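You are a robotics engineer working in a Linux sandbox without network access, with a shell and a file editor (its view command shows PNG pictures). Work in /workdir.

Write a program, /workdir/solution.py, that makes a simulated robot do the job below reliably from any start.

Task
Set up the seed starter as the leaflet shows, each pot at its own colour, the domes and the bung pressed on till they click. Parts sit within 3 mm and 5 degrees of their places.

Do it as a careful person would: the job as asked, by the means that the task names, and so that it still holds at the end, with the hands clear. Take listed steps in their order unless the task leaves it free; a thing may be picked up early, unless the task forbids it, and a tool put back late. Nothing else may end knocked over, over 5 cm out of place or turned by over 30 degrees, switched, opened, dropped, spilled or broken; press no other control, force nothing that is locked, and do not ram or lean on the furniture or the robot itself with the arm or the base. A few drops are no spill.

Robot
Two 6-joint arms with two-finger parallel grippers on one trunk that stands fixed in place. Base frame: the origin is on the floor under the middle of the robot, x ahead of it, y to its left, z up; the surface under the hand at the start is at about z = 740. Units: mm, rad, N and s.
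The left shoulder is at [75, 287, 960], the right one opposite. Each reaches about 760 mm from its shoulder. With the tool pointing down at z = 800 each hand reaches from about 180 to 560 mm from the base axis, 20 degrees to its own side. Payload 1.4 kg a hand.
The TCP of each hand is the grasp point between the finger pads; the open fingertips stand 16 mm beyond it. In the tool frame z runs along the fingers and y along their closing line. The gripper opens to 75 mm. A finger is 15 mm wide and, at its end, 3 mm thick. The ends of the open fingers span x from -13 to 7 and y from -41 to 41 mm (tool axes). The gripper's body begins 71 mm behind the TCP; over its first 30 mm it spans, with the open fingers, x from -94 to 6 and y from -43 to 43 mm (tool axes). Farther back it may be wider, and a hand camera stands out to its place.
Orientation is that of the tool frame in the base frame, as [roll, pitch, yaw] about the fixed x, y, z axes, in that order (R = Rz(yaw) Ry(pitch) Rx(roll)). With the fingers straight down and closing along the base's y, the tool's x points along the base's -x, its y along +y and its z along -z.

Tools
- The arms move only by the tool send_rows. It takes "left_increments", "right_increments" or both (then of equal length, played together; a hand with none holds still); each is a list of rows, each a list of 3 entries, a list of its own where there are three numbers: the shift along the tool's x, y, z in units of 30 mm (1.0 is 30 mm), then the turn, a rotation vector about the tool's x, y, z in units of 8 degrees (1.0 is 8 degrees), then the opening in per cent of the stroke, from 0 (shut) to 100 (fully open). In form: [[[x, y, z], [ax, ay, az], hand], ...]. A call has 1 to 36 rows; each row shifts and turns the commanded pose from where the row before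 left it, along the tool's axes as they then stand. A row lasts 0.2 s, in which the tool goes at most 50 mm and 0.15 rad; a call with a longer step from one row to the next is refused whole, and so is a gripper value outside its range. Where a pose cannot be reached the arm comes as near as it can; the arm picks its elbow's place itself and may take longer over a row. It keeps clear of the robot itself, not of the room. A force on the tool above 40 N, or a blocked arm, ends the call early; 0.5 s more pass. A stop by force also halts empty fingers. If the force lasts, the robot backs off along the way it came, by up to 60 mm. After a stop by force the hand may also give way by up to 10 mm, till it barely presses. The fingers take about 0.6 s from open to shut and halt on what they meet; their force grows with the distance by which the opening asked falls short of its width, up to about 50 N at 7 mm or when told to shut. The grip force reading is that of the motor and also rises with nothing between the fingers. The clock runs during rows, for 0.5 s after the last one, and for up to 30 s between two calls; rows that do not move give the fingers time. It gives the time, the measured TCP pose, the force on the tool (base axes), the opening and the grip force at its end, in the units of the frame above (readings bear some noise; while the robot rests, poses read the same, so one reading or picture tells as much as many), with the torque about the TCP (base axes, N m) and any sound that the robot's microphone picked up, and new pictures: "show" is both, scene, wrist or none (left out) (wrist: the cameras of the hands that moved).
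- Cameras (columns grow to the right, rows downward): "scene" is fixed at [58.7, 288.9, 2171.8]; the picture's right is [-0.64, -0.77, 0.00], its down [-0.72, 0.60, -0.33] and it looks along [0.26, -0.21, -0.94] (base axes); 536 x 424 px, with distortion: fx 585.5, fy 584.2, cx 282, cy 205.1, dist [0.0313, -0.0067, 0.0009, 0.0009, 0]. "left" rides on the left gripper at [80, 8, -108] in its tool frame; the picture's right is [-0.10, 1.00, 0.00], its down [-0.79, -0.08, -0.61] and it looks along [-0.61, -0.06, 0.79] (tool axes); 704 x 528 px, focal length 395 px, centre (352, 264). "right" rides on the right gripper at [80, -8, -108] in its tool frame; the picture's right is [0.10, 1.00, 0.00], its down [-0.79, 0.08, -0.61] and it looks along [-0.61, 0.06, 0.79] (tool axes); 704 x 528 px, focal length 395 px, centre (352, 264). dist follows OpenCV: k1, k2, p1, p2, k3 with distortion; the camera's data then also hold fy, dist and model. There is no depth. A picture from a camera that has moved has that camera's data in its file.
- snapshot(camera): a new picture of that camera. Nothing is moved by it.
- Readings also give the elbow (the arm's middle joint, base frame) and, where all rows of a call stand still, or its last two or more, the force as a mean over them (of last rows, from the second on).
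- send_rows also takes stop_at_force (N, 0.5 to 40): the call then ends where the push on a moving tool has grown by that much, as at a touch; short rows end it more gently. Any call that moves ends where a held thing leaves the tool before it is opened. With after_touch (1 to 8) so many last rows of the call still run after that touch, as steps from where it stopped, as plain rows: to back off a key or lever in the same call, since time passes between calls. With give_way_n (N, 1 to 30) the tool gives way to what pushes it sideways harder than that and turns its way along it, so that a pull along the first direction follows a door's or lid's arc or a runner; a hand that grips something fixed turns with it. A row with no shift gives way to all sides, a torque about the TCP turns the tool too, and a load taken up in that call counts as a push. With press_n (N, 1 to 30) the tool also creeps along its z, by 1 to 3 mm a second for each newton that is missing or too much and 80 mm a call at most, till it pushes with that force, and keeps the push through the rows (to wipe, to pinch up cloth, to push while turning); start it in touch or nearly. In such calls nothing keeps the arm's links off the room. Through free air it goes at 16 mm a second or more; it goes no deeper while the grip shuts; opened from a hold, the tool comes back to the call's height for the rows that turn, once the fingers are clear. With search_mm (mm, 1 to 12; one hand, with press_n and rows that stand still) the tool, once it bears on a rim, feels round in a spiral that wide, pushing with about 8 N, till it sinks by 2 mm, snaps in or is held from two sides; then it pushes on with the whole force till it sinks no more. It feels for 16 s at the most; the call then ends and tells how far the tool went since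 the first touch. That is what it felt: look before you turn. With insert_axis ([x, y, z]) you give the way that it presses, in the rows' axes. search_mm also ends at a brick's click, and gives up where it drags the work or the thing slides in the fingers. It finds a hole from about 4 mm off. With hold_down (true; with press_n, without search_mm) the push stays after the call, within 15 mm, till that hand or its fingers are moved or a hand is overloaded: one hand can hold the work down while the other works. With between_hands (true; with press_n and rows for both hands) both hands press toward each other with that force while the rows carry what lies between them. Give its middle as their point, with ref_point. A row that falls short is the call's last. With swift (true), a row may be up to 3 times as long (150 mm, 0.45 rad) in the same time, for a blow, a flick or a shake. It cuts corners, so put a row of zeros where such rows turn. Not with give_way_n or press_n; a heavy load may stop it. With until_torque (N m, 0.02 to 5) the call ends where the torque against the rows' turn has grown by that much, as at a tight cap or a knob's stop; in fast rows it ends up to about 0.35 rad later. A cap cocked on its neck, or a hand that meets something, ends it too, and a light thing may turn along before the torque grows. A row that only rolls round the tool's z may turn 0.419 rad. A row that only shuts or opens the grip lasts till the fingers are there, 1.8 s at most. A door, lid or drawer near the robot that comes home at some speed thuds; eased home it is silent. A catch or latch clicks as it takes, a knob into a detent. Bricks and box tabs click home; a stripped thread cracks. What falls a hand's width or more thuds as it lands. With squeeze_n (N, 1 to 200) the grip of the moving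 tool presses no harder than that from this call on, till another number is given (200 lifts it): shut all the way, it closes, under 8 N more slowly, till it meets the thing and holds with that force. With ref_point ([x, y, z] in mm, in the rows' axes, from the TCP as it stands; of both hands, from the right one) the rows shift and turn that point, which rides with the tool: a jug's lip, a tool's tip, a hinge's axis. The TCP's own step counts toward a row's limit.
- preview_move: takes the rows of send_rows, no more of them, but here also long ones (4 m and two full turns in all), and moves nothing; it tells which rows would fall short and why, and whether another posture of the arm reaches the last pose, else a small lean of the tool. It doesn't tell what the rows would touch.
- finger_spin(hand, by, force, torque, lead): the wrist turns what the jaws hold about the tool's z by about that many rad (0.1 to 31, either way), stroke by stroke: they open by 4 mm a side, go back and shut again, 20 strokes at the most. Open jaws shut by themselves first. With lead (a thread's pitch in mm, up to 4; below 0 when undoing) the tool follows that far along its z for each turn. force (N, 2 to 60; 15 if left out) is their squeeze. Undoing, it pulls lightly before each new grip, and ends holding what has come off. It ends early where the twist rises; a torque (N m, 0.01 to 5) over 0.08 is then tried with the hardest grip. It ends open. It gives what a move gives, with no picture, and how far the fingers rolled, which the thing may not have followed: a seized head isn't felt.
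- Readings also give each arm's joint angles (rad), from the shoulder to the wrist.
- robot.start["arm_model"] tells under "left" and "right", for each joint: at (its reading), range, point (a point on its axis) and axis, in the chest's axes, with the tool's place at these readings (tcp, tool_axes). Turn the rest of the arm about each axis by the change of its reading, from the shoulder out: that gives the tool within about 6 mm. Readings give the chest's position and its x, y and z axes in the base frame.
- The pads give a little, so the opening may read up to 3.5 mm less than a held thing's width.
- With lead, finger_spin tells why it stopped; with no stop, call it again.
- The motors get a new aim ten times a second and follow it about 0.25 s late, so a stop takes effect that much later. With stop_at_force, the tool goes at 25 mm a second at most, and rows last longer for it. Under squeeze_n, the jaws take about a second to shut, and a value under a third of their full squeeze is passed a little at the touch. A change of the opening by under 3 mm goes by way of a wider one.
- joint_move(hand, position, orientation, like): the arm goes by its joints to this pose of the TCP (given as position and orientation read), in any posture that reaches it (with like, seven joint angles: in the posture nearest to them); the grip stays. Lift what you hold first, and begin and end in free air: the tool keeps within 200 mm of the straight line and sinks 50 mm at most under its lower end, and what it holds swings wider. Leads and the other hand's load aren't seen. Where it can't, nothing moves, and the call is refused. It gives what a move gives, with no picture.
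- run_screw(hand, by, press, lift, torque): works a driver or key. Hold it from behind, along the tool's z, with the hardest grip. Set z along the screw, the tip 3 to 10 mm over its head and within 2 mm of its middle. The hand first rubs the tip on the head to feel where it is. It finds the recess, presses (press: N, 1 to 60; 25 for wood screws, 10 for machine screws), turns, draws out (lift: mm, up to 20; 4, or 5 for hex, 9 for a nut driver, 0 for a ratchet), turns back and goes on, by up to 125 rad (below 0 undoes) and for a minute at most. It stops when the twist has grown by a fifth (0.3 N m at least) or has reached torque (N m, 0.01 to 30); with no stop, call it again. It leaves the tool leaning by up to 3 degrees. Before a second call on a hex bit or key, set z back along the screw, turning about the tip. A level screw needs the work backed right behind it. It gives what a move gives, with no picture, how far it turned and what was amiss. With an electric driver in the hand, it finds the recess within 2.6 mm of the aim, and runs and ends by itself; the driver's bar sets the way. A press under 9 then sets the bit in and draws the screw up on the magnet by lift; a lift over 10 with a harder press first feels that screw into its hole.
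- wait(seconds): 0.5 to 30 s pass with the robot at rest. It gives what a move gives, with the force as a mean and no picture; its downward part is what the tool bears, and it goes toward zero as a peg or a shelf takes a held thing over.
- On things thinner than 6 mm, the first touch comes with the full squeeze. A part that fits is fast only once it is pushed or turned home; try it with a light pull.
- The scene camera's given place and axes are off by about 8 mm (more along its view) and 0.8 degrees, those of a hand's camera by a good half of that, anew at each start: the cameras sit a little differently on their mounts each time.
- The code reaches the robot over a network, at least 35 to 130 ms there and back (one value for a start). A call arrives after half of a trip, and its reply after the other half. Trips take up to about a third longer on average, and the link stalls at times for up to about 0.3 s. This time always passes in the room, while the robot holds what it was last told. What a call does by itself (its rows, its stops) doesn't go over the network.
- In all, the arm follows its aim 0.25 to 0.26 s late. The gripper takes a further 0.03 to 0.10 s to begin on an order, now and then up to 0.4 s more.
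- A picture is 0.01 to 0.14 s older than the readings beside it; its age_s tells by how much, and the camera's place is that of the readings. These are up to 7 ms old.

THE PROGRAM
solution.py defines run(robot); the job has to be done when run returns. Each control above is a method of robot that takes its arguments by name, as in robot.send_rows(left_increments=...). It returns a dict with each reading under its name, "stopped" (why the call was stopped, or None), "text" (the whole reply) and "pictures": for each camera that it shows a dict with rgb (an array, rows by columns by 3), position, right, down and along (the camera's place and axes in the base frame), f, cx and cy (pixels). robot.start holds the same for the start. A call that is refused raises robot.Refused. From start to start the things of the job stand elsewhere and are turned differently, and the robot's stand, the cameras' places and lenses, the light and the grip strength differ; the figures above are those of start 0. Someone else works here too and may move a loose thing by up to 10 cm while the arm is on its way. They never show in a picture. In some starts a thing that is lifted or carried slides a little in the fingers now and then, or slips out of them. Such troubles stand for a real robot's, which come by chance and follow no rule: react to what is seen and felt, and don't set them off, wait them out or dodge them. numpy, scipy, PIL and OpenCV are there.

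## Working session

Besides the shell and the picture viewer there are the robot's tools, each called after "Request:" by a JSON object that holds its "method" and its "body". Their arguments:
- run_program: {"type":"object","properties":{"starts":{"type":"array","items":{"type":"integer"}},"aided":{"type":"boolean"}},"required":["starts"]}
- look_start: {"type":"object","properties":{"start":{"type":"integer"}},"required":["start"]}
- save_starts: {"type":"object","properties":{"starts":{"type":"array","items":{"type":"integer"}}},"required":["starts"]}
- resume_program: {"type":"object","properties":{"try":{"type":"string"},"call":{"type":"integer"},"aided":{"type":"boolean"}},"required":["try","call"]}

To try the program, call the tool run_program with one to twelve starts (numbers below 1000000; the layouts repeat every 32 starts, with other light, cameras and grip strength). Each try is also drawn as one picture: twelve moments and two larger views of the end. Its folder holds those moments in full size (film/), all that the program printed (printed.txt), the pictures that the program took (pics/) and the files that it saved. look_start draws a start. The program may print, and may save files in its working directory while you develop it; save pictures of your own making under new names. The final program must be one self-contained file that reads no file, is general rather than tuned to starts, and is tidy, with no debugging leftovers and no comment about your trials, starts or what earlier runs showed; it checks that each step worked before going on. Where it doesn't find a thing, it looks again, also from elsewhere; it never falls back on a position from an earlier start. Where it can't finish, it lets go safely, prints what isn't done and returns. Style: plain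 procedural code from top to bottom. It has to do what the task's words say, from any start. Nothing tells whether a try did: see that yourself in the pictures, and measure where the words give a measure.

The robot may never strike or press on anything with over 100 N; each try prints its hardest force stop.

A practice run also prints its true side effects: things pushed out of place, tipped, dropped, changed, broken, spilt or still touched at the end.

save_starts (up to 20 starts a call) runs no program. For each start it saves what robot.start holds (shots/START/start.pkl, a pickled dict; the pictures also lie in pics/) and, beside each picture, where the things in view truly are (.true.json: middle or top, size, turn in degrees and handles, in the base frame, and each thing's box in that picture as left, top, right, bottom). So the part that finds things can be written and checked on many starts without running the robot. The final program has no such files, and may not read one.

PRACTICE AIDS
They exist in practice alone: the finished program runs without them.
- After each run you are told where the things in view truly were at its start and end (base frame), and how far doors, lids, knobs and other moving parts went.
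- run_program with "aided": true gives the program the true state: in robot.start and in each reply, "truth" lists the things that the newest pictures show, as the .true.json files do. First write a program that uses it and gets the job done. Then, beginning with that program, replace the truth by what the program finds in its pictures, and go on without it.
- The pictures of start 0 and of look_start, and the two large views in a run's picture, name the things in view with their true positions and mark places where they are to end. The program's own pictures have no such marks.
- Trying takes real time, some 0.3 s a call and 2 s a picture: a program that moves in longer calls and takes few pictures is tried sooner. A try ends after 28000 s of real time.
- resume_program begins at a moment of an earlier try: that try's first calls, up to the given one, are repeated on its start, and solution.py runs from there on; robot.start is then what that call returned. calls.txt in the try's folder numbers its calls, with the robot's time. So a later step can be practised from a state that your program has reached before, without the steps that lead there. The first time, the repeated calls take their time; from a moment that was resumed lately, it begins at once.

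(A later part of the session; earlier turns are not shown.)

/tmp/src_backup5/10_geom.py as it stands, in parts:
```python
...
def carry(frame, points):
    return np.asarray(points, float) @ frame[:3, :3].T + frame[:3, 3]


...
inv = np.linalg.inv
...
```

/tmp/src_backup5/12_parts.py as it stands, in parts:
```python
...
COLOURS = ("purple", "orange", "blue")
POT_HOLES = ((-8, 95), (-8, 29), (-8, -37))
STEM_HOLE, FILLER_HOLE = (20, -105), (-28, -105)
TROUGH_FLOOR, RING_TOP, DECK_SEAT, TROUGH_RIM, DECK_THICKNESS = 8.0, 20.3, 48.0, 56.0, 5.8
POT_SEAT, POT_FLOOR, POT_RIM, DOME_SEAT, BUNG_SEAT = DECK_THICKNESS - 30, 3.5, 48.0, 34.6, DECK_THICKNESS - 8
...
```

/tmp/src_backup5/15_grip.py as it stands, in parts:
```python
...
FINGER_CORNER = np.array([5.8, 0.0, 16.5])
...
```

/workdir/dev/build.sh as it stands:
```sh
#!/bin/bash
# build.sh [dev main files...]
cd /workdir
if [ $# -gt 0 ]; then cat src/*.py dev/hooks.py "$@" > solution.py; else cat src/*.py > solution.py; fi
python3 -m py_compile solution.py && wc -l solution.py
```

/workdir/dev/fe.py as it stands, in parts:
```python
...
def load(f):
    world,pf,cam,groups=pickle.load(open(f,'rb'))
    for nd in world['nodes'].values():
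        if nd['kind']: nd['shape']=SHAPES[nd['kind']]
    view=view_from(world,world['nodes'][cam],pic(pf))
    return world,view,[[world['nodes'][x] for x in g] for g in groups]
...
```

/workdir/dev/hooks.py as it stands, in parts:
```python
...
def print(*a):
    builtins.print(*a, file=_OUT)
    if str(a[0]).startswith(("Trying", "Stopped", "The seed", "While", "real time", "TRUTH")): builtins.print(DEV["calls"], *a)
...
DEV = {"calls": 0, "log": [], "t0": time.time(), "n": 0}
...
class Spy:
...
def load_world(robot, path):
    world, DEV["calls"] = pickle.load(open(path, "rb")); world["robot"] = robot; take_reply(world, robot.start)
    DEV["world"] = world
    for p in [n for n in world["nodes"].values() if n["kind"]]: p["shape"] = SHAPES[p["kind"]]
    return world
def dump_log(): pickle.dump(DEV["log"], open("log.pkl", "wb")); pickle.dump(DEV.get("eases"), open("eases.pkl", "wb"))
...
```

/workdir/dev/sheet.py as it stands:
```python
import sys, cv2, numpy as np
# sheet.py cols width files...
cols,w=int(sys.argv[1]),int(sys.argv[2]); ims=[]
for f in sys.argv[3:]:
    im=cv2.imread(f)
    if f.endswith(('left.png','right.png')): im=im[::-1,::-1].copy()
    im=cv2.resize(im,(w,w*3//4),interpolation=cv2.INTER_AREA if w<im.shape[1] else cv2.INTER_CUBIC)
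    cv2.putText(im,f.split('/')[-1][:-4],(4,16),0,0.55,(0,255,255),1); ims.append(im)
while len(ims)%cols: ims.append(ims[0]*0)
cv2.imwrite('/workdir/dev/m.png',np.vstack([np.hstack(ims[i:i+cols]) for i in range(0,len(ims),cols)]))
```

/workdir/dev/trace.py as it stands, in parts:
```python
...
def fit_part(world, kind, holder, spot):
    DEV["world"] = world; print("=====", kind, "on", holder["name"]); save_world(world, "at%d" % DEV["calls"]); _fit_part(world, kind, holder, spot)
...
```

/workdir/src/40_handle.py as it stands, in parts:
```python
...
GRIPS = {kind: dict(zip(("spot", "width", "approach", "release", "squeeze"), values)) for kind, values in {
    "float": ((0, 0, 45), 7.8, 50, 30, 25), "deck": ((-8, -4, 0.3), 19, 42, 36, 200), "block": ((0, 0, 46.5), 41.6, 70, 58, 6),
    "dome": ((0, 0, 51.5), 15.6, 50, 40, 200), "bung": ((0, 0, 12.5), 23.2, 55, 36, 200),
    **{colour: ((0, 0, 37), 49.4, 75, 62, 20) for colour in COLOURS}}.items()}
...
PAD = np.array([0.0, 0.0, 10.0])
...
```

```bash
cd /workdir; python3 dev/sheet.py 3 620 runs/031_start23/v182_right.jpg runs/031_start23/v188_right.jpg runs/031_start27/v202_right.jpg runs/031_start27/v208_right.jpg runs/031_start25/v063_left.jpg runs/031_start25/v068_left.jpg; python3 - <<'EOF'
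import pickle
for s,c in ((23,183),(27,203),(25,69)):
    L=pickle.load(open(f'/workdir/runs/031_start{s}/log.pkl','rb'))
    for i in (c-2,c-1,c):
        n,k,r=L[i]
        print(s,i+1,n,{q:(len(v) if isinstance(v,list) else v) for q,v in k.items()}); print('   ',r['text'][:900].replace('\n',' | '))
EOF
```

```text
23 182 send_rows {'right_increments': 1, 'show': 'wrist'}
    time_s: 347.5 | left_position: [410.0, 260.0, 982.1] | left_orientation: [-3.135, 0.602, 2.046] | left_force: [-1.4, 0.7, -1.0] | left_mean force: [-1.74, -0.36, -1.12] | left_wrist_torque: [0.02, -0.03, 0.02] | left_opening: 61.7 | left_grip_force: 0.0 | left_joint angles: [-0.037, 0.122, 0.0, 1.716, 1.028, 1.03, -1.058] | left_elbow: [112.1, 302.0, 1222.0] | right_position: [528.0, -146.8, 860.5] | right_orientation: [3.087, 0.831, -2.913] | right_force: [-0.4, -0.3, -2.1] | right_mean force: [-0.16, 0.03, -1.84] | right_wrist_torque: [0.05, -0.07, -0.02] | right_opening: 40.0 | right_grip_force: 5.9 | right_joint angles: [0.314, 0.456, 0.0, 1.955, -0.099, 1.58, 0.058] | right_elbow: [189.1, -258.1, 1196.9] | right joints allow a turn about the tool's z of: [1.92, -2.094] | chest position: [0.0, 0.0, 959.9] | chest axes: [[1.0, 0.0, 0.0], [0.0, 1.0, 0.0], [0.0, 0.0, 1.0]]
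23 183 send_rows {'right_increments': 22}
    time_s: 351.4 | left_position: [410.1, 260.2, 982.3] | left_orientation: [-3.135, 0.602, 2.046] | left_force: [-0.3, 0.7, -0.7] | left_wrist_torque: [0.02, 0.0, 0.0] | left_opening: 61.7 | left_grip_force: 0.1 | left_joint angles: [-0.037, 0.122, 0.0, 1.714, 1.026, 1.03, -1.056] | left_elbow: [112.1, 302.0, 1222.0] | right_position: [524.3, 26.8, 933.2] | right_orientation: [3.081, 0.82, -2.667] | right_force: [5.8, 4.2, 1.2] | right_wrist_torque: [-0.05, 0.07, 0.03] | right_opening: 22.1 | right_grip_force: 0.0 | right_joint angles: [0.618, 0.62, 0.0, 1.375, 0.325, 1.614, 0.098] | right_elbow: [201.0, -199.2, 1175.0] | right joints allow a turn about the tool's z of: [1.92, -2.094] | chest position: [0.0, 0.0, 959.9] | chest axes: [[1.0, 0.0, 0.0], [0.0, 1.0, 0.0], [0.0, 0.0, 1.0]] | stopped in row 15 (right hand): the held thing left the tool; the commanded pose is now the measured one
23 184 joint_move {'hand': 'right', 'position': 3, 'like': 7, 'orientation': 3}
    time_s: 352.2 | left_position: [410.2, 260.4, 982.3] | left_orientation: [-3.135, 0.602, 2.047] | left_force: [-0.8, -0.8, -0.3] | left_wrist_torque: [0.0, -0.01, -0.01] | left_opening: 61.7 | left_grip_force: 0.1 | left_joint angles: [-0.038, 0.122, 0.0, 1.714, 1.026, 1.03, -1.058] | left_elbow: [112.1, 302.0, 1222.0] | right_position: [523.7, 26.0, 931.5] | right_orientation: [3.081, 0.817, -2.665] | right_force: [0.7, -0.1, 0.2] | right_wrist_torque: [0.02, -0.05, -0.07] | right_opening: 10.1 | right_grip_force: 0.1 | right_joint angles: [0.618, 0.621, 0.0, 1.377, 0.325, 1.613, 0.098] | right_elbow: [201.0, -199.2, 1175.0] | chest position: [0.0, 0.0, 959.9] | chest axes: [[1.0, 0.0, 0.0], [0.0, 1.0, 0.0], [0.0, 0.0, 1.0]]
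27 202 send_rows {'right_increments': 1, 'show': 'wrist'}
    time_s: 365.1 | left_position: [396.6, 187.7, 986.9] | left_orientation: [3.14, 0.66, 2.035] | left_force: [-0.9, 0.7, 1.2] | left_mean force: [-0.35, 0.34, 0.21] | left_wrist_torque: [-0.04, 0.03, -0.06] | left_opening: 62.5 | left_grip_force: 0.0 | left_joint angles: [0.169, 0.028, 0.0, 1.827, 0.853, 1.056, -0.82] | left_elbow: [87.0, 295.1, 1224.0] | right_position: [518.2, -235.0, 838.3] | right_orientation: [3.121, 0.585, -3.056] | right_force: [-1.6, -0.1, -2.8] | right_mean force: [-0.49, 0.04, -2.0] | right_wrist_torque: [0.02, 0.01, 0.03] | right_opening: 40.0 | right_grip_force: 5.9 | right_joint angles: [0.14, 0.511, 0.0, 1.829, 0.218, 1.58, 0.045] | right_elbow: [207.9, -279.0, 1189.9] | right joints allow a turn about the tool's z of: [2.094, -2.094] | chest position: [-0.0, 0.0, 959.9] | chest axes: [[1.0, 0.0, 0.0], [0.0, 1.0, 0.0], [0.0, 0.0, 1.0]]
27 203 send_rows {'right_increments': 23}
    time_s: 367.8 | left_position: [396.5, 187.7, 987.2] | left_orientation: [3.14, 0.66, 2.035] | left_force: [0.2, 1.0, 0.0] | left_wrist_torque: [0.03, -0.01, 0.0] | left_opening: 62.5 | left_grip_force: 0.1 | left_joint angles: [0.169, 0.028, 0.0, 1.827, 0.853, 1.056, -0.82] | left_elbow: [87.0, 295.1, 1224.0] | right_position: [517.1, -207.8, 912.5] | right_orientation: [3.121, 0.569, -3.011] | right_force: [1.3, 1.1, -0.3] | right_wrist_torque: [0.0, -0.01, -0.04] | right_opening: 23.7 | right_grip_force: 0.2 | right_joint angles: [0.199, 0.428, 0.0, 1.63, 0.515, 1.588, 0.058] | right_elbow: [186.9, -274.2, 1200.1] | right joints allow a turn about the tool's z of: [1.92, -2.094] | chest position: [-0.0, 0.0, 959.9] | chest axes: [[1.0, 0.0, 0.0], [0.0, 1.0, 0.0], [0.0, 0.0, 1.0]] | stopped in row 8 (right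 hand): the held thing left the tool; the commanded pose is now the measured one
27 204 joint_move {'hand': 'right', 'position': 3, 'like': 7, 'orientation': 3}
    time_s: 368.5 | left_position: [396.6, 187.9, 987.1] | left_orientation: [3.14, 0.66, 2.035] | left_force: [0.6, -0.1, -0.3] | left_wrist_torque: [0.02, 0.03, -0.03] | left_opening: 62.5 | left_grip_force: 0.0 | left_joint angles: [0.169, 0.028, 0.0, 1.827, 0.853, 1.056, -0.82] | left_elbow: [87.0, 295.1, 1224.0] | right_position: [517.1, -207.4, 912.3] | right_orientation: [3.122, 0.567, -3.009] | right_force: [-1.2, -0.4, -0.5] | right_wrist_torque: [0.02, -0.01, 0.0] | right_opening: 11.5 | right_grip_force: 0.1 | right_joint angles: [0.201, 0.428, 0.0, 1.63, 0.515, 1.588, 0.058] | right_elbow: [186.9, -274.2, 1200.1] | chest position: [-0.0, 0.0, 959.9] | chest axes: [[1.0, 0.0, 0.0], [0.0, 1.0, 0.0], [0.0, 0.0, 1.0]]
25 68 send_rows {'left_increments': 1, 'show': 'wrist'}
    time_s: 127.3 | left_position: [553.1, 349.2, 800.4] | left_orientation: [-3.133, 0.297, 3.091] | left_force: [0.2, 0.6, -2.5] | left_mean force: [0.72, 0.12, -2.28] | left_wrist_torque: [-0.01, -0.06, 0.01] | left_opening: 15.3 | left_grip_force: 51.5 | left_joint angles: [-0.105, 0.911, 0.0, 1.218, 0.721, 1.517, -0.148] | left_elbow: [287.1, 324.0, 1122.2] | right_position: [411.5, -138.2, 972.6] | right_orientation: [3.135, 0.651, -2.079] | right_force: [2.9, 1.1, -0.5] | right_mean force: [1.93, 0.92, 0.21] | right_wrist_torque: [-0.03, -0.02, 0.0] | right_opening: 29.7 | right_grip_force: 0.0 | right_joint angles: [0.312, 0.115, 0.0, 1.799, 0.723, 1.14, -0.641] | right_elbow: [108.0, -285.1, 1222.0] | left joints allow a turn about the tool's z of: [1.92, -2.269] | chest position: [-0.1, 0.0, 960.1] | chest axes: [[1.0, 0.0, 0.0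], [0.0, 1.0, 0.0], [0.0, 0.0, 1.0]]
25 69 send_rows {'left_increments': 22}
    time_s: 129.9 | left_position: [557.3, 350.4, 851.3] | left_orientation: [-3.135, 0.311, 3.093] | left_force: [0.9, -0.9, 1.1] | left_wrist_torque: [0.0, 0.0, 0.02] | left_opening: 0.0 | left_grip_force: 39.7 | left_joint angles: [-0.106, 0.857, 0.0, 1.108, 0.869, 1.517, -0.148] | left_elbow: [278.1, 323.1, 1132.8] | right_position: [411.4, -137.8, 972.2] | right_orientation: [3.135, 0.651, -2.079] | right_force: [-0.2, 0.3, 0.4] | right_wrist_torque: [-0.03, 0.01, 0.02] | right_opening: 29.7 | right_grip_force: 0.0 | right_joint angles: [0.314, 0.115, 0.0, 1.801, 0.723, 1.14, -0.639] | right_elbow: [108.0, -283.9, 1221.9] | left joints allow a turn about the tool's z of: [1.92, -2.269] | chest position: [-0.1, 0.0, 960.1] | chest axes: [[1.0, 0.0, 0.0], [0.0, 1.0, 0.0], [0.0, 0.0, 1.0]] | stopped in row 5 (left hand): the held thing left the tool; the commanded pose is now the measured one
25 70 joint_move {'hand': 'left', 'position': 3, 'like': 7, 'orientation': 3}
    time_s: 130.7 | left_position: [557.3, 350.1, 851.5] | left_orientation: [-3.135, 0.311, 3.093] | left_force: [0.4, -0.2, 0.3] | left_wrist_torque: [0.02, 0.04, 0.03] | left_opening: 0.0 | left_grip_force: 40.2 | left_joint angles: [-0.106, 0.857, 0.0, 1.108, 0.869, 1.517, -0.148] | left_elbow: [278.1, 323.1, 1132.8] | right_position: [411.4, -137.8, 972.2] | right_orientation: [3.135, 0.651, -2.079] | right_force: [0.0, -0.8, 0.1] | right_wrist_torque: [0.01, -0.02, 0.01] | right_opening: 29.7 | right_grip_force: 0.1 | right_joint angles: [0.314, 0.115, 0.0, 1.801, 0.723, 1.14, -0.639] | right_elbow: [108.0, -283.9, 1221.9] | chest position: [-0.1, 0.0, 960.1] | chest axes: [[1.0, 0.0, 0.0], [0.0, 1.0, 0.0], [0.0, 0.0, 1.0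]]
```

View /workdir/dev/m.png

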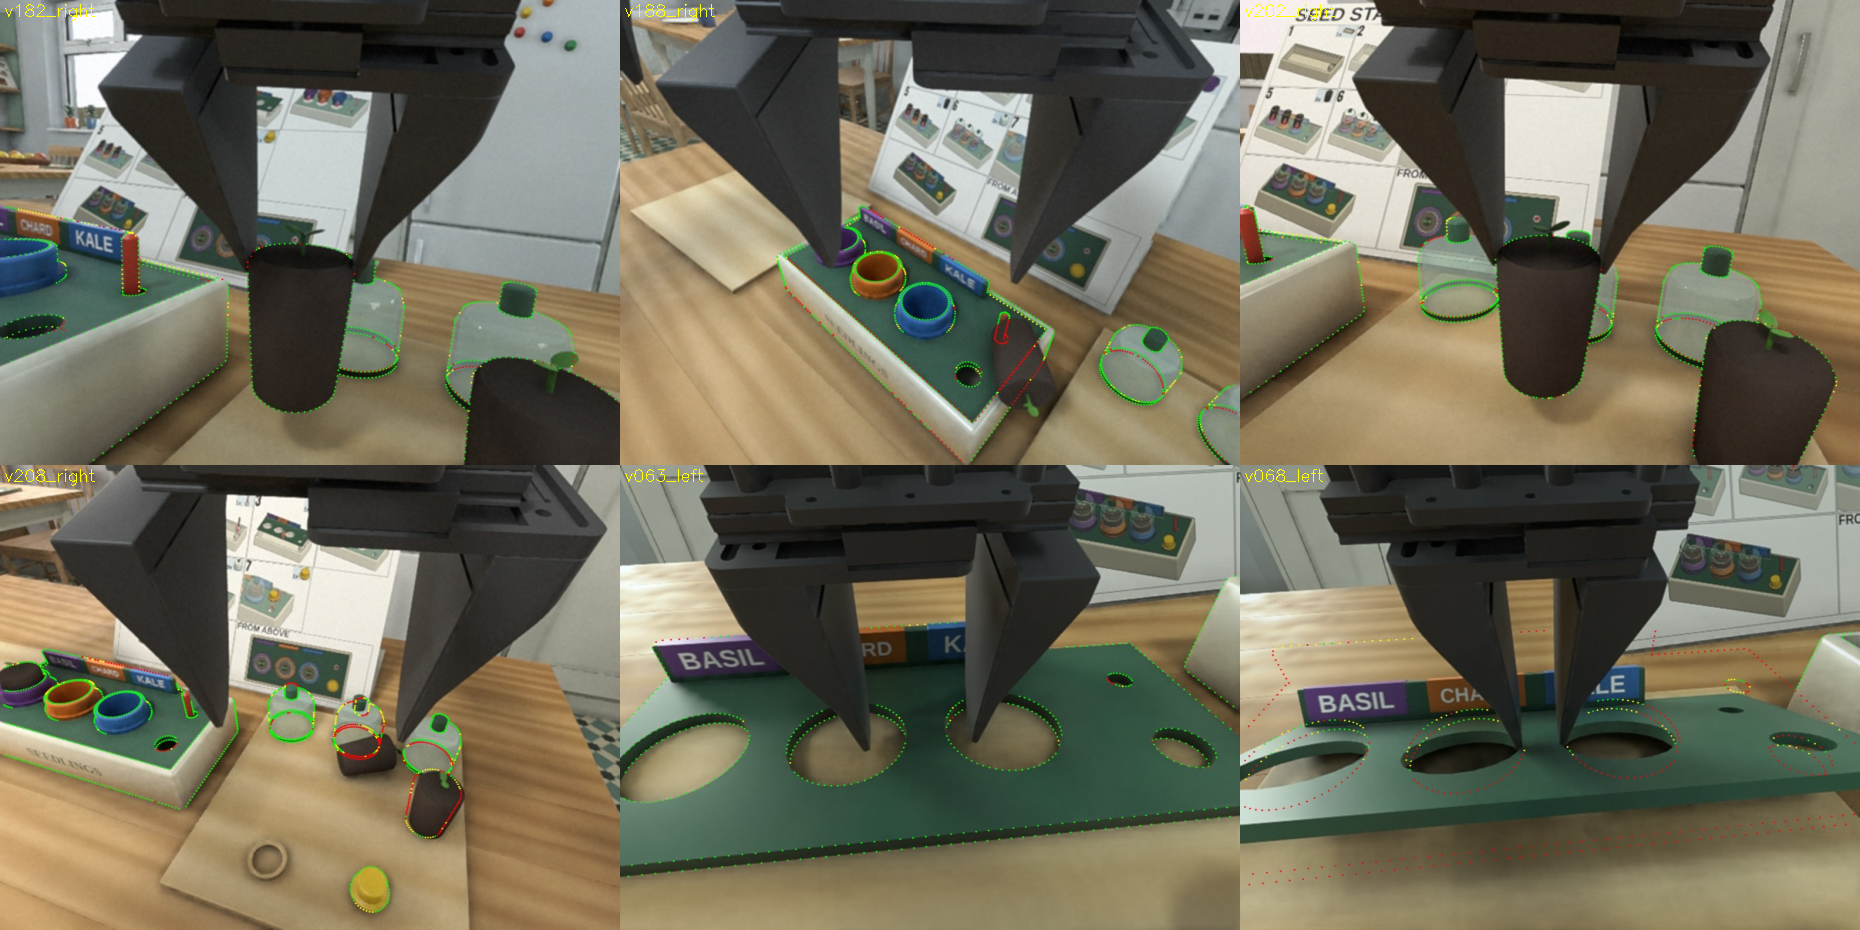

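```bash
cd /workdir; ls dev; tail -n 30 dev/res*.py 2>/dev/null | head -80; ls runs/031_start23/*.pkl runs/031_start27/*.pkl runs/029_start8/*.pkl | tr '\n' ' '; head -5 runs/031_start23/calls.txt; sed -n 165,172p runs/031_start23/calls.txt
```

```text
a1.py
a10.py
a11.py
a2.py
a3.py
a4.py
a5.py
a6.py
a7.py
a8.py
a9.py
build.sh
cal1.py
cal2.pkl
cal2.py
cal3.py
cams.pkl
col.py
crop.py
drift.py
e1.py
e10.py
e11.py
e12.py
e13.py
e14.py
e15.py
e16.py
e17.py
e18.py
e2.py
e3.py
e4.py
e5.py
e6.py
e7.py
e8.py
e9.py
fe.py
fe1.py
fing0.py
fing1.py
fing2.py
hooks.py
kin.py
lg.py
lg2.py
lib0.py
m.png
m2.png
mos.py
mounts.pkl
ov.py
pix.py
rep.sh
replay.py
scenes0.png
scenes1.png
scenes2.png
scenes3.png
shapes_p.py
sheet.py
t1.py
t2.py
t3.py
trace.py
util.py
vis.py
runs/029_start8/eases.pkl runs/029_start8/log.pkl runs/029_start8/w_at112.pkl runs/029_start8/w_at139.pkl runs/029_start8/w_at161.pkl runs/029_start8/w_at196.pkl runs/029_start8/w_at22.pkl runs/029_start8/w_at245.pkl runs/029_start8/w_at273.pkl runs/029_start8/w_at305.pkl runs/029_start8/w_at339.pkl runs/029_start8/w_at369.pkl runs/029_start8/w_at54.pkl runs/029_start8/w_at87.pkl runs/029_start8/w_held123.pkl runs/029_start8/w_held149.pkl runs/029_start8/w_held176.pkl runs/029_start8/w_held225.pkl runs/029_start8/w_held258.pkl runs/029_start8/w_held290.pkl runs/029_start8/w_held318.pkl runs/029_start8/w_held33.pkl runs/029_start8/w_held351.pkl runs/029_start8/w_held383.pkl runs/029_start8/w_held65.pkl runs/029_start8/w_held98.pkl runs/031_start23/eases.pkl runs/031_start23/log.pkl runs/031_start23/w_at117.pkl runs/031_start23/w_at142.pkl runs/031_start23/w_at168.pkl runs/031_start23/w_at23.pkl runs/031_start23/w_at55.pkl runs/031_start23/w_at92.pkl runs/031_start23/w_held103.pkl runs/031_start23/w_held128.pkl runs/031_start23/w_held154.pkl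 runs/031_start23/w_held182.pkl runs/031_start23/w_held34.pkl runs/031_start23/w_held69.pkl runs/031_start27/eases.pkl runs/031_start27/log.pkl runs/031_start27/w_at109.pkl runs/031_start27/w_at134.pkl runs/031_start27/w_at157.pkl runs/031_start27/w_at190.pkl runs/031_start27/w_at23.pkl runs/031_start27/w_at51.pkl runs/031_start27/w_at83.pkl runs/031_start27/w_held119.pkl runs/031_start27/w_held144.pkl runs/031_start27/w_held172.pkl runs/031_start27/w_held202.pkl runs/031_start27/w_held34.pkl runs/031_start27/w_held64.pkl runs/031_start27/w_held95.pkl 1 0.8 s joint_move
2 4.6 s send_rows
3 5.4 s send_rows
4 9.5 s send_rows
5 10.3 s joint_move
165 311.5 s send_rows
166 313.5 s send_rows
167 315.0 s send_rows
168 315.8 s send_rows
169 321.4 s send_rows
170 322.2 s joint_move
171 326.4 s send_rows
172 331.3 s send_rows
```

```bash
cd /workdir; grep -n -m1 -B3 -A50 "Trying" runs/031_start24/trace.txt | cut -c1-230; echo; grep -n -m1 -B40 -A30 "Trying" runs/031_start21/trace.txt | cut -c1-200
```

```text
334- 253 move right [ 614. -149.  877.] err [ 2.7 -0.6  5.5] [ 0.6 -0.8 -0.1] elb 1.49
335- 254 move left [407. 273. 982.] err [ 1.6 -0.4  0.3] [-0.3 -0.3 -0.1] elb 1.75
336-  fit v255_right 1.1sR dome 1:0.42/40/2.9
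337:Trying again: the dome is not where it was.
338-TRUTH dome [623.0, -145.0, 780.0] tilt 0 yaw -90.0 off by 87
339- 257 move right [ 500. -180.  973.] err [-1.4 -2.5 -0.7] [-0.4  0.2  0.2] elb 0.74
340-  fit v258_right 0.9s trough:0.99/141/1.2 deck:0.47/141/1.1 purple:0.97/13/1.3 orange:0.90/33/1.2 blue:0.78/55/1.1 block 2:0.51/17/1.2 block 3:0.76/28/1.2 float:0.97/24/1.1
341-  find_in dome 1 0.5s [ 621.4 -147.   748. ] True 0.42 40 0.15 -> [ 621.4 -147.   748.2] False 0.84 share 1.00 FOUND
342- grip dome 1 right lean 52 yaw 0.27 0.4s
343- 259 move right [ 614. -149.  877.] err [-0.9  1.9  2.7] [ 0.4 -0.2  0.2] elb 1.50
344-  fit v260_right 1.1sR trough:1.00/11/2.2 dome 1:0.50/48/2.3
345-Trying again: the dome is not where it was.
346- 263 reset right [  5.   18.2 -20.6  14.1   2.    2.5]
347- 263 move right [ 500. -180.  973.] err [-1.2 -2.3 -1.4] [-0.5  0.1  0.4] elb 0.74
348-  fit v264_right 0.7s trough:0.99/140/1.3 deck:0.46/141/1.3 purple:0.85/12/1.4 orange:0.90/32/1.3 blue:0.76/55/1.2 block 2:0.51/17/1.3 block 3:0.82/28/1.3 float:1.00/24/1.2
349-  find_in dome 1 0.4s [ 621.7 -146.9  748. ] True 0.5 48 0.18 -> [ 621.4 -146.9  748.1] False 0.84 share 1.00 FOUND
350- grip dome 1 right lean 52 yaw 0.27 0.4s
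351- 265 move right [ 614. -149.  877.] err [0.1 1.  2.9] [ 0.3 -0.3  0.2] elb 1.50
352-  fit v266_right 0.9sR trough:1.00/13/1.6 deck:1.00/3/1.6 dome 1:0.49/51/2.0
353-Trying again: the dome is not where it was.
354- 268 move right [ 500. -180.  973.] err [-0.6 -0.9 -1.2] [-0.4 -0.   0.4] elb 0.73
355-  fit v269_right 1.6s trough:0.99/138/0.9 deck:0.44/140/0.9 purple:0.97/12/1.2 orange:0.93/33/1.0 blue:0.77/56/0.8 block 2:0.51/17/1.0 block 3:0.74/28/1.0 float:0.98/24/0.7
356-  find_in dome 1 1.2s [ 621.8 -146.8  748. ] True 0.49 51 0.2 -> [ 621.1 -147.   748.2] False 0.82 share 1.00 FOUND
357- grip dome 1 right lean 52 yaw 0.27 1.1s
358- 270 move right [ 614. -149.  877.] err [1.1 0.7 3. ] [ 0.3 -0.5 -0.1] elb 1.50
359-  fit v271_right 1.1sR trough:1.00/7/1.0 dome 1:0.47/45/1.4
360-Trying again: the dome is not where it was.
361- 273 move right [ 500. -180.  973.] err [-0.2 -2.8 -0.1] [-0.3  0.1  0.1] elb 0.72
362-  fit v274_right 2.0s trough:1.00/140/1.9 deck:0.49/133/1.9 purple:0.97/13/1.9 orange:0.92/34/1.9 blue:0.77/56/1.9 block 2:0.51/17/1.9 block 3:0.80/28/1.9 float:1.00/24/1.9
363-  find_in dome 1 0.7s [ 621.5 -146.9  748. ] True 0.47 45 0.17 -> [ 621.  -147.2  748.3] False 0.80 share 1.00 FOUND
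364- grip dome 1 right lean 52 yaw 0.27 0.6s
365- 275 move right [ 613. -149.  877.] err [0.5 0.9 2.9] [ 0.5 -0.2  0.1] elb 1.49
366-  fit v276_right 0.8sR trough:1.00/10/1.3 dome 1:0.43/47/1.6
367-Trying again: the dome is not where it was.
368- 278 move right [ 500. -180.  973.] err [-0.2 -1.7 -0.8] [-0.4 -0.   0.2] elb 0.73
369-  fit v279_right 0.8s trough:1.00/138/1.5 deck:0.53/119/1.4 purple:0.87/12/1.5 orange:0.90/34/1.4 blue:0.72/56/1.4 block 2:0.51/17/1.4 block 3:0.78/28/1.5 float:1.00/24/1.5
370-  find_in dome 1 0.4s [ 621.4 -147.1  748. ] True 0.43 47 0.18 -> [ 620.9 -147.3  748.3] False 0.81 share 1.00 FOUND
371- grip dome 1 right lean 52 yaw 0.27 0.3s
372- 280 move right [ 613. -149.  877.] err [0.3 0.2 2.7] [ 0.4 -0.1 -0.1] elb 1.49
373-  fit v281_right 1.0sR trough:1.00/12/1.3 deck:1.00/3/1.2
374- 282 move right [ 614. -149.  845.] err [ 1.5 -0.1  1.4] [-0.1 -0.4  0. ] elb 1.53
375-  fit v283_right 1.2s trough:1.00/29/1.6 deck:0.25/4/1.6
376- 284 ease right [ 1.2  0.3 32.7] -> [2.4 1.8 1.8] [-0.1  0.4  0.2] ++---. F [-4.9, -0.9, 0.6]
377- 285 ease right [2.4 1.8 1.8] -> [2.1 0.3 1.6] [-0.4  0.4 -0.3] ..++++ F [2.3, -0.3, -0.3]
378- 286 ease right [2.1 0.3 1.6] -> [1.4 0.7 0.6] [ 0.1  0.8 -0.6] ...+-+ F [-0.6, -0.6, -0.4]
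379-  fit v287_right 1.1sR trough:0.93/42/1.2 deck:0.25/4/1.2
380- 289 set_grip 0 F [0.3, -0.1, 0.5] open 14.0 gf 50.7 elb 1.53 dz 0.7
381- 291 reset right [  1.5 -16.7 -23.3  17.5   1.3  -0.4]
382- 291 move right [ 616. -149.  847.] err [-0.7 -0.1 -0.4] [ 0.  -0.3 -0.1] elb 1.52
383-  fit v292_right 0.7s trough:1.00/29/0.5 deck:0.75/4/0.5 dome 1:0.78/229/0.9
384-  held dome 1 change [ 0.4 -0.4  0.1] [-0.5  0.2  0. ] open 14.0 
385-== checkpoint held292 call 292 time 557.2 real 603
386- 293 move right [524. 154. 919.] err [-0.8  2.1  0.4] [ 0.1 -0.2  0.1] elb 0.74
387-  fit v294_right 1.0sR trough:0.50/6/2.8 deck:0.41/17/2.6 block 1:0.08/13/2.9 dome 1:0.83/230/0.1

191-  vs truth: orange [-4.8  1.7  0.3] tilt 0.2/0; deck [-4.5  2.5 -0.1] tilt 0.1/0 yaw -0.3
192-===== blue on deck
193-== checkpoint at147 call 147 time 257.5 real 282
194- grip blue left lean 22 yaw 0.17 0.1s
195- 149 reset left [ -8.1   7.5  26.9 -14.   -7.9  -2.2]
196- 149 move left [450. 368. 863.] err [9.5 1.  5.7] [ 0.2 -0.6 -0.6] elb 1.85
197-  fit v150_left 0.3s trough:0.96/69/4.9 deck:0.95/19/4.9 purple:0.97/23/4.3
198- 151 move left [450. 368. 832.] err [1.  0.4 1.4] [0.2 0.2 0.1] elb 1.95
199-  fit v152_left 0.3s trough:0.96/64/1.9 deck:0.50/18/1.9 purple:0.84/9/1.6
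200- 153 ease left [ 0.5  1.  30.8] -> [0.9 0.  0.9] [-0.6  2.2  1.1] .+.-.+ F [-1.4, 0.6, 1.1]
201- 154 ease left [0.9 0.  0.9] -> [1.8 0.9 1.7] [-0.4  2.1  0.8] ..-..- F [1.4, 0.3, -0.3]
202- 155 ease left [1.8 0.9 1.7] -> [ 0.7 -0.5  1.2] [-0.8  2.3  1.6] ...+.+ F [-1.3, -0.1, -0.2]
203- 156 ease left [ 0.7 -0.5  1.2] -> [1.3 0.4 1.3] [-0.4  2.3  0.7] ...-.- F [-0.2, -0.3, -0.5]
204-  fit v157_left 0.3s trough:0.90/60/1.6 deck:0.54/13/1.6
205- 158 ease left [0.5 0.3 1.5] -> [0.7 0.1 1.5] [-0.8  2.1  1.2] .....+ F [-0.2, 0.9, 0.0]
206- 160 set_grip 0 F [0.9, 0.1, 0.7] open 48.2 gf 16.4 elb 1.95 dz -0.2
207- 161 move left [451. 369. 834.] err [ 2.   0.  -0.1] [ 0.1  0.  -0. ] elb 1.90
208-  fit v162_left 0.3s trough:0.91/63/0.7 deck:0.69/16/0.7 purple:1.00/7/0.7 blue:0.93/141/0.5
209-  held blue change [ 0.1  0.6 -0.1] [-0.2 -0.  -0. ] open 48.2 
210-== checkpoint held162 call 162 time 281.9 real 304
211- 164 reset left [ 2.2  9.4 10.5 10.3 -8.4 -7.1]
212- 164 move left [538.  34. 906.] err [ 5.7 -3.6  3.4] [-1.1 -2.3  0. ] elb 0.48
213-  fit v165_left 1.2sR trough:1.00/87/8.2 deck:0.82/204/8.1 orange:1.00/65/8.1 float:0.90/18/8.2 blue:0.88/141/0.5
214-  held blue change [-0.4 -0.   0.4] [ 0. -0. -0.] open 48.2 
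215- 166 move left [538.  33. 869.] err [-0.6 -2.1 -4.1] [ 0.1  0.5 -0.2] elb 0.56
216- 167 ease blue [-3.2 -0.7  8.9] -> [ 1.  -0.2  0.4] [ 1.2  1.  -1.9] .+--.- F [-6.4, 3.3, -0.5]
217- 168 lower 12.4 moved [ -0.9   1.7 -10.2] dq [-1.9 17.3  5.3 -6.8  0.6  0.2] F [-1.7, 1.3, 4.3]
218- 169 feel 5 [ 2.3  0.3 27.2] -> [ 1.4  0.4 26.5] F [-2.2, 1.3, 3.9]
219- 171 reset left [ -1.5  40.9  26.4 -40.6  -4.3   7.9]
220- 171 ease blue [ 1.4  0.4 22. ] -> [ 4.8 -1.7 24. ] [ 1.3  0.7 -1. ] .+-+++ F [-1.9, 1.5, 1.2]
221- 173 reset left [ -1.6  66.3 -32.    1.8  -2.   15.1]
222- 173 ease blue [ 4.8 -1.7 22. ] -> [ 5.2 -3.1 23.4] [ 1.1  0.4 -0.5] .-+-++ F [5.2, -2.7, 1.8]
223- 175 reset left [-0.7 47.4 -2.   0.6 -3.5 -0.2]
224- 175 ease blue [ 5.2 -3.1 22. ] -> [10.  -4.2 27.1] [ 0.8 -0.5 -0.5] ..-++- F [-7.9, 4.7, -1.1]
225- 177 reset left [-0.9 42.5 -5.9 13.9 -1.6 11. ]
226- 177 ease blue [10.  -4.3 22. ] -> [ 7.3 -3.8 21. ] [1.  0.1 0.5] ..++++ F [-7.1, 3.1, -0.4]
227-  fit v178_left 0.8s trough:0.96/109/4.0 deck:0.92/162/4.2 purple:0.75/16/4.1 orange:0.95/105/4.4 float:1.00/3/4.0 blue:0.94/132/6.1
228-  held blue change [ 0.8 -0.1  0.8] [-0.4 -8.2 -0. ] open 48.2 SLID
229-  seat miss 39.9 blue [ 9.6 -4.8 35.4] rot [ -1.7  -7.9 -30.3] 0.94/132
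230-  vs truth: blue [-5.4  2.9 -0.2] tilt 8.0/8; deck [-4.3  3.2 -0.2] tilt 0.1/0 yaw -0.3
231:Trying again: the blue is not down in its seat.
232-== checkpoint held178 call 178 time 314.6 real 350
233- 180 reset left [  1.4   9.3 -16.8  16.2  -7.7  -6.5]
234- 180 move left [540.  32. 905.] err [-15.8   7.7   1.7] [-3.5 -6.  -0.2] elb 0.52
235-  fit v181_left 0.6s trough:0.96/98/2.3 deck:0.74/167/2.3 purple:1.00/24/2.4 orange:0.98/106/2.4 blue:0.93/132/0.3
236-  held blue change [ 0.1 -0.  -0. ] [-0.  -0.3 -0. ] open 48.2 
237- 183 reset left [-1.9 -0.3 -2.3  8.6  1.8 -1.3]
238- 183 move left [540.  32. 869.] err [-10.2   5.6 -12.4] [-2.2 -3.6  0. ] elb 0.49
239- 185 reset left [ -0.2 -16.3  21.9 -13.9  -0.4  -2. ]
240- 185 ease blue [-8.9  4.8  0.8] -> [ 2.2 -1.2  1.9] [-2.7 -4.8 -0.6] .+--+- F [0.8, -0.5, 0.5]
241- 186 ease blue [ 2.2 -1.2  1.9] -> [-2.5  1.2 -3.4] [-2.  -3.7 -0.7] .+++.. F [3.9, -2.4, 1.7]
242- 188 reset left [ 0.   0.6 32.4 -8.7  0.1  0.2]
243- 188 ease blue [-2.5  1.2 -3.4] -> [ 5.9 -4.  16.3] [-3.3 -6.1 -0.7] .--+.. F [0.0, -0.2, -1.1]
244- 190 reset left [ 0.  20.6 -9.1 16.1  1.9 -7.3]
245- 190 ease blue [ 5.9 -4.  16.3] -> [-3.2  1.3 -2. ] [-1.9 -3.5 -1.2] .+++-- F [-7.1, 5.8, -1.1]
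246- 192 reset left [  1.6  -7.   30.5 -21.3   1.3  -6.5]
247- 192 ease blue [-3.2  1.3 -2. ] -> [ 2.8 -1.5  6.7] [-2.5 -4.9 -1.7] .---.- F [-8.9, 5.1, -1.5]
248- 193 ease blue [ 2.8 -1.5  6.7] -> [-0.1  0.6 -2. ] [-2.  -3.9 -1.4] .+.+++ F [-3.3, 1.9, 0.3]
249- 194 lower 10.0 moved [-3.5  1.3 -4.7] dq [ 0.8  1.9 13.8 -0.3 -1.2 -0.9] F [2.4, -2.0, 6.4]
250- 195 feel 5 [-1.4  0.6 30.3] -> [ 0.7 -0.9 29.8] F [-5.5, 3.0, 1.7]
251- 196 feel 8 [ 0.7 -0.9 29.8] -> [ 0.5 -1.7 29.2] F [-1.1, 0.4, 4.5]
252- 198 reset left [  0.7 -21.6  38.8 -25.5   1.6  -0. ]
253- 198 ease blue [ 0.  0. -8.] -> [-3.5  1.6  1.9] [ 0.1  0.2 -0. ] .--+.. F [-2.2, 1.0, -0.6]
254- 200 reset left [ 0.   5.4 19.8 -2.3  9.3  8. ]
255- 200 ease blue [-5.2  1.1  2.2] -> [ 0.7 -0.5 -5.9] [-2.  -3.8 -0.5] .+--++ F [6.1, -3.8, 2.3]
256- 202 reset left [  0.4 -10.3  -7.   15.8   1.5   0.2]
257- 202 ease blue [ 0.7 -0.5 -5.9] -> [-5.6  3.  -5.4] [-1.6 -2.8 -0.5] .-+--. F [6.1, -4.0, 3.0]
258- 204 reset left [  0.2 -23.3  41.  -29.7   0.   -6.1]
259- 204 ease blue [-5.6  3.  -5.4] -> [ 5.3 -3.3 12.2] [-3.1 -5.6 -0.8] .---.- F [-5.5, 4.3, -1.0]
260- 206 reset left [  0.   14.7 -18.4  16.2   2.    0.3]
261- 206 ease blue [ 5.3 -3.3 12.2] -> [ -5.4   2.9 -11.6] [-1.3 -2.6 -0.8] .+++.. F [7.6, -5.1, 2.7]
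```

```bash
cd /workdir; cat > dev/res.py <<'EOF'

# ---- resume from a checkpoint: RES = (path, [steps])
def run(robot):
    robot = Spy(robot)
    world = load_world(robot, RES[0]); nodes = world["nodes"]
    for n in nodes.values(): n.setdefault("share", 0.)
    try:
        PRE(world)
        for kind, holder in RES[1]:
            i = COLOURS.index(kind) if kind in COLOURS else 0
            spot = {"float": (*STEM_HOLE, TROUGH_FLOOR), "deck": (0, 0, DECK_SEAT), "block": (0, 0, POT_FLOOR), "dome": (0, 0, DOME_SEAT), "bung": (*FILLER_HOLE, BUNG_SEAT)}.get(kind, (*POT_HOLES[i], POT_SEAT))
            fit_part(world, kind, nodes[holder], spot)
        print("The seed: steps done")
    except Trouble as t:
        print("Stopped", t)
    finally: dump_log(); print("real time %.0f" % (time.time() - DEV["t0"]))
def PRE(world): pass
EOF
cat > /tmp/x.py <<'EOF'
RES = ("/workdir/runs/031_start23/w_at168.pkl", [("block", "purple"), ("block", "orange")])
GRIPS["block"]["squeeze"] = 20
EOF
dev/build.sh dev/trace.py dev/res.py /tmp/x.py
```

```text
1675 solution.py
```

Request:
{"method": "resume_program", "body": {"try": "031_start23", "call": 168, "aided": true}}

```text
start 23: the program ran to its end; ended at 444 s after 73 calls; force stops 0; side effects: none; picture: runs/032_start23/film.png
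truly, at the start (base frame, mm): seed starter trough middle [531.0, 53.0, 768.0], turned -94.0 degrees; water level float middle [448.0, -189.0, 787.0], turned -94.0 degrees; seed starter deck middle [595.0, 384.0, 762.0], turned -86.0 degrees; purple starter pot middle [478.0, 286.0, 772.0], turned -86.0 degrees; compost block middle [535.0, -154.0, 782.0], turned -94.0 degrees; orange starter pot middle [466.0, 466.0, 772.0], turned -86.0 degrees; compost block middle [530.0, -239.0, 782.0], turned -44.0 degrees; blue starter pot middle [472.0, 376.0, 772.0], turned -86.0 degrees; compost block middle [525.0, -324.0, 782.0], turned 6.0 degrees; seedling dome middle [623.0, -160.0, 780.0], turned -94.0 degrees; seedling dome middle [618.0, -245.0, 780.0], turned -94.0 degrees; seedling dome middle [612.0, -330.0, 780.0], turned -94.0 degrees; filler bung middle [442.0, -279.0, 761.0], turned -94.0 degrees; orange t-shirt middle [271.0, 611.0, 751.0], its own corners (two of the hem, then the upper outer ends) [[390.0, 635.0, 753.0], [388.0, 570.0, 749.0], [302.0, 541.0, 749.0], [303.0, 684.0, 751.0]], the middle of its top edge [396.0, 614.0, 748.0], 27% lying open; seed pot board middle [544.0, 381.0, 744.0], turned -86.0 degrees; seed dome board middle [530.0, -239.0, 747.0], turned -94.0 degrees
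truly, at the end (base frame, mm): seed starter trough middle [531.0, 53.0, 768.0], turned -94.0 degrees; water level float middle [546.0, -53.0, 787.0], turned -80.0 degrees; seed starter deck middle [532.0, 52.0, 802.0], turned -93.0 degrees; purple starter pot middle [531.0, 148.0, 788.0], turned -139.0 degrees; compost block middle [530.0, 146.0, 802.0], turned -63.0 degrees; orange starter pot middle [525.0, 81.0, 788.0], turned -129.0 degrees; compost block middle [524.0, 80.0, 802.0], turned -11.0 degrees; blue starter pot middle [522.0, 15.0, 788.0], turned -129.0 degrees; compost block middle [525.0, -324.0, 782.0], turned 6.0 degrees; seedling dome middle [623.0, -160.0, 780.0], turned -94.0 degrees; seedling dome middle [618.0, -245.0, 780.0], turned -94.0 degrees; seedling dome middle [612.0, -330.0, 780.0], turned -94.0 degrees; filler bung middle [442.0, -279.0, 761.0], turned -94.0 degrees; seed starter leaflet middle [795.0, 84.0, 873.0], turned -92.0 degrees; seed pot board middle [544.0, 381.0, 744.0], turned -86.0 degrees; seed dome board middle [530.0, -239.0, 747.0], turned -94.0 degrees
182 Trying again: the right arm was stopped on its way.
241 The seed: steps done
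241 real time 378
```

```bash
cd /workdir; grep -n -m1 -B16 -A10 "Trying" runs/032_start23/trace.txt | cut -c1-250; grep -n "set_grip 0\|SLID" runs/032_start23/trace.txt
```

```text
3- grip block 1 right lean 43 yaw 0.30 0.2s
4- 169 move left [270. 450. 970.] err [ 0.3  1.2 -1.6] [-0.2  0.6 -0. ] elb 1.81
5- 170 move right [ 531. -153.  882.] err [ 0.5 -0.6  1.7] [-0.2 -0.4 -0.2] elb 1.93
6- 171 move left [408. 265. 983.] err [-1.3 -0.8 -0.7] [-0.4  0.5  0.1] elb 1.72
7-  fit v172_right 0.3s trough:0.99/78/3.4 deck:0.78/88/3.4 blue:0.97/51/3.4 float:0.60/37/2.9
8- 173 move right [ 531. -153.  850.] err [1.6 0.4 0.5] [ 0.1 -0.3 -0.1] elb 1.99
9-  fit v174_right 0.3s trough:0.95/92/1.3 deck:0.69/80/1.3 blue:1.00/46/1.3 float:0.78/36/1.4
10- 175 ease right [ 1.4  0.4 41.3] -> [ 0.6 -0.2 -0.5] [-0.7  2.  -0.2] .++-+. F [-2.2, -0.5, 1.7]
11-  fit v176_right 0.4s trough:0.91/77/2.0 deck:0.60/68/2.0 blue:0.94/37/1.7 float:0.81/21/1.6
12- 178 set_grip 0 F [-0.2, 0.0, 0.7] open 39.6 gf 19.7 elb 1.99 dz -0.1
13- 179 move right [ 531. -153.  842.] err [-0.1 -0.5 -1.4] [-0.1 -0.  -0. ] elb 1.96
14-  fit v180_right 0.3s trough:0.84/97/1.6 deck:0.62/83/1.6 blue:0.97/48/1.6 float:0.83/36/1.7 block 1:0.92/82/0.7
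15-  held block 1 change [-0.6 -0.6  0.4] [ 0.1 -0.8  0. ] open 39.6 
16-== checkpoint held180 call 180 time 344.0 real 270
17-   call 181 send_rows stopped in row 22 (right hand): the arm was blocked; the commanded pose is now the measured one ['stops so far: 1', 'stopped in row 22 (right hand): the arm was blocked; the commanded pose is now the measured one']
18- 182 reset right [  3.6  33.3 -64.3  41.  -11.2  -6.3]
19:Trying again: the right arm was stopped on its way.
20-== checkpoint held182 call 182 time 350.7 real 276
21- 184 reset right [  4.7  10.4 -35.5   4.2  -3.3   0.8]
22- 184 move right [527. 147. 918.] err [ -3.7  -4.8 -16.8] [-0.5  0.9  0.1] elb 0.56
23-  fit v185_right 0.6sR trough:0.70/33/8.0 deck:0.46/37/7.3 purple:0.58/74/8.4 block 1:0.94/83/1.8
24-  fit v186_left 0.4s trough:0.96/145/2.9 deck:0.64/69/2.7 purple:0.96/75/2.8 orange:0.82/40/2.7 blue:0.90/48/2.8 float:0.98/16/2.9 block 1:0.92/43/5.8
25-  held block 1 change [-0.9  0.  -1.3] [-0.4  0.4  0. ] open 39.6 
26- 188 reset right [  1.9 -10.6  -9.7 -12.9  -0.4   4.9]
27- 188 ease block 1 [ -8.4 -12.   19.9] -> [ -1.6  -2.6 -19.5] [-0.9  1.9 -1.3] -++--+ F [-1.0, -0.2, -0.2]
28- 190 reset right [ -0.3 -30.4  13.1 -12.   -7.8  -9.5]
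29- 190 ease block 1 [ -1.6  -2.6 -19.5] -> [-4.8 -2.8 -5.7] [-1.1  1.6  0.6] .-.+-- F [-2.3, -3.1, -1.5]
12: 178 set_grip 0 F [-0.2, 0.0, 0.7] open 39.6 gf 19.7 elb 1.99 dz -0.1
63: 217 set_grip 0 F [0.2, -0.2, 0.2] open 39.5 gf 19.4 elb 1.91 dz -0.0
```

```bash
cd /workdir; cat > dev/grips.py <<'EOF'
import sys, glob, pickle, numpy as np
src="".join(open(f).read() for f in sorted(glob.glob('/workdir/src/*.py'))); exec(src)
np.set_printoptions(precision=1, suppress=True, linewidth=200)
R={}
for d in sys.argv[1:]:
    for f in glob.glob(d+'/w_held*.pkl'):
        w,c=pickle.load(open(f,'rb'))
        for p in w['nodes'].values():
            if p['kind'] and p['parent'] is not None and 'arm' in p['parent']:
                T=inv(p['local']); tip=carry(T,FINGER_CORNER); pad=carry(T,PAD)
                k='pot' if p['kind'] in COLOURS else p['kind']
                R.setdefault(k,[]).append([*pad[:2],tip[2],np.degrees(np.arcsin(T[0,2])),p['parent']['opening']])
for k,v in R.items():
    v=np.array(v); print(k,len(v),'mean',v.mean(0),'sd',v.std(0),'min',v.min(0),'max',v.max(0))
    if k=='deck': print(np.sort(v[:,2]))
EOF
python3 dev/grips.py runs/029* runs/030* runs/031*; for k in float deck purple orange blue "block" dome bung; do echo -n "$k: "; grep -h " grip $k" runs/03[01]*/trace.txt | awk '{for(i=1;i<=NF;i++) if($i=="lean") print $(i+1)}' | sort -n | uniq -c | tr -s ' \n' ' '; echo; done
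```

```text
dome 78 mean [ 0.4  0.  52.3 40.  14.2] sd [0.8 0.1 1.  7.3 0.1] min [-1.  -0.2 50.5 26.9 13.8] max [ 2.6  0.4 55.2 54.1 14.4]
deck 30 mean [-7.7 -4.   1.4 17.9 15.4] sd [0.7 0.2 0.9 2.4 0.1] min [-9.8 -4.8  0.4 15.2 15.2] max [-6.6 -3.   4.5 25.  15.6]
[0.4 0.5 0.5 0.6 0.6 0.6 0.7 0.9 0.9 1.  1.  1.  1.1 1.1 1.2 1.3 1.3 1.4 1.4 1.5 1.6 1.8 1.8 2.1 2.2 2.2 2.2 2.7 3.3 4.5]
pot 86 mean [ 0.1 -0.1 37.2 16.9 48.6] sd [0.8 0.2 0.8 3.6 0.4] min [-1.7 -0.8 35.4 11.5 47.7] max [ 2.1  0.2 38.8 26.4 49.2]
float 28 mean [ 0.2 -0.2 46.  24.1  6.8] sd [0.9 0.3 0.6 3.6 0.2] min [-2.2 -0.5 44.6 16.8  6.6] max [ 1.8  0.5 47.3 30.2  7.1]
block 82 mean [ 1.3  0.1 47.4 36.5 39.9] sd [0.9 0.1 0.9 8.6 0.1] min [-0.6 -0.2 44.7 21.2 39.6] max [ 3.2  0.4 49.  53.9 40.2]
bung 26 mean [-0.6  0.1 13.4 16.6 22.1] sd [0.8 0.1 0.6 2.4 0.1] min [-2.3 -0.1 12.2 14.  22. ] max [ 1.5  0.4 14.4 23.4 22.3]
float:  2 19 4 22 5 25 9 28 2 31 
deck:  11 16 10 19 1 22 1 25 
purple:  22 16 
orange:  19 16 4 19 1 22 
blue:  2 19 10 22 9 25 1 28 
block:  3 25 3 28 12 31 7 34 9 37 6 40 6 43 7 46 9 49 3 52 
dome:  2 28 8 31 9 34 5 37 10 40 9 43 6 46 7 49 10 52 
bung:  9 16 8 19 3 22 
```

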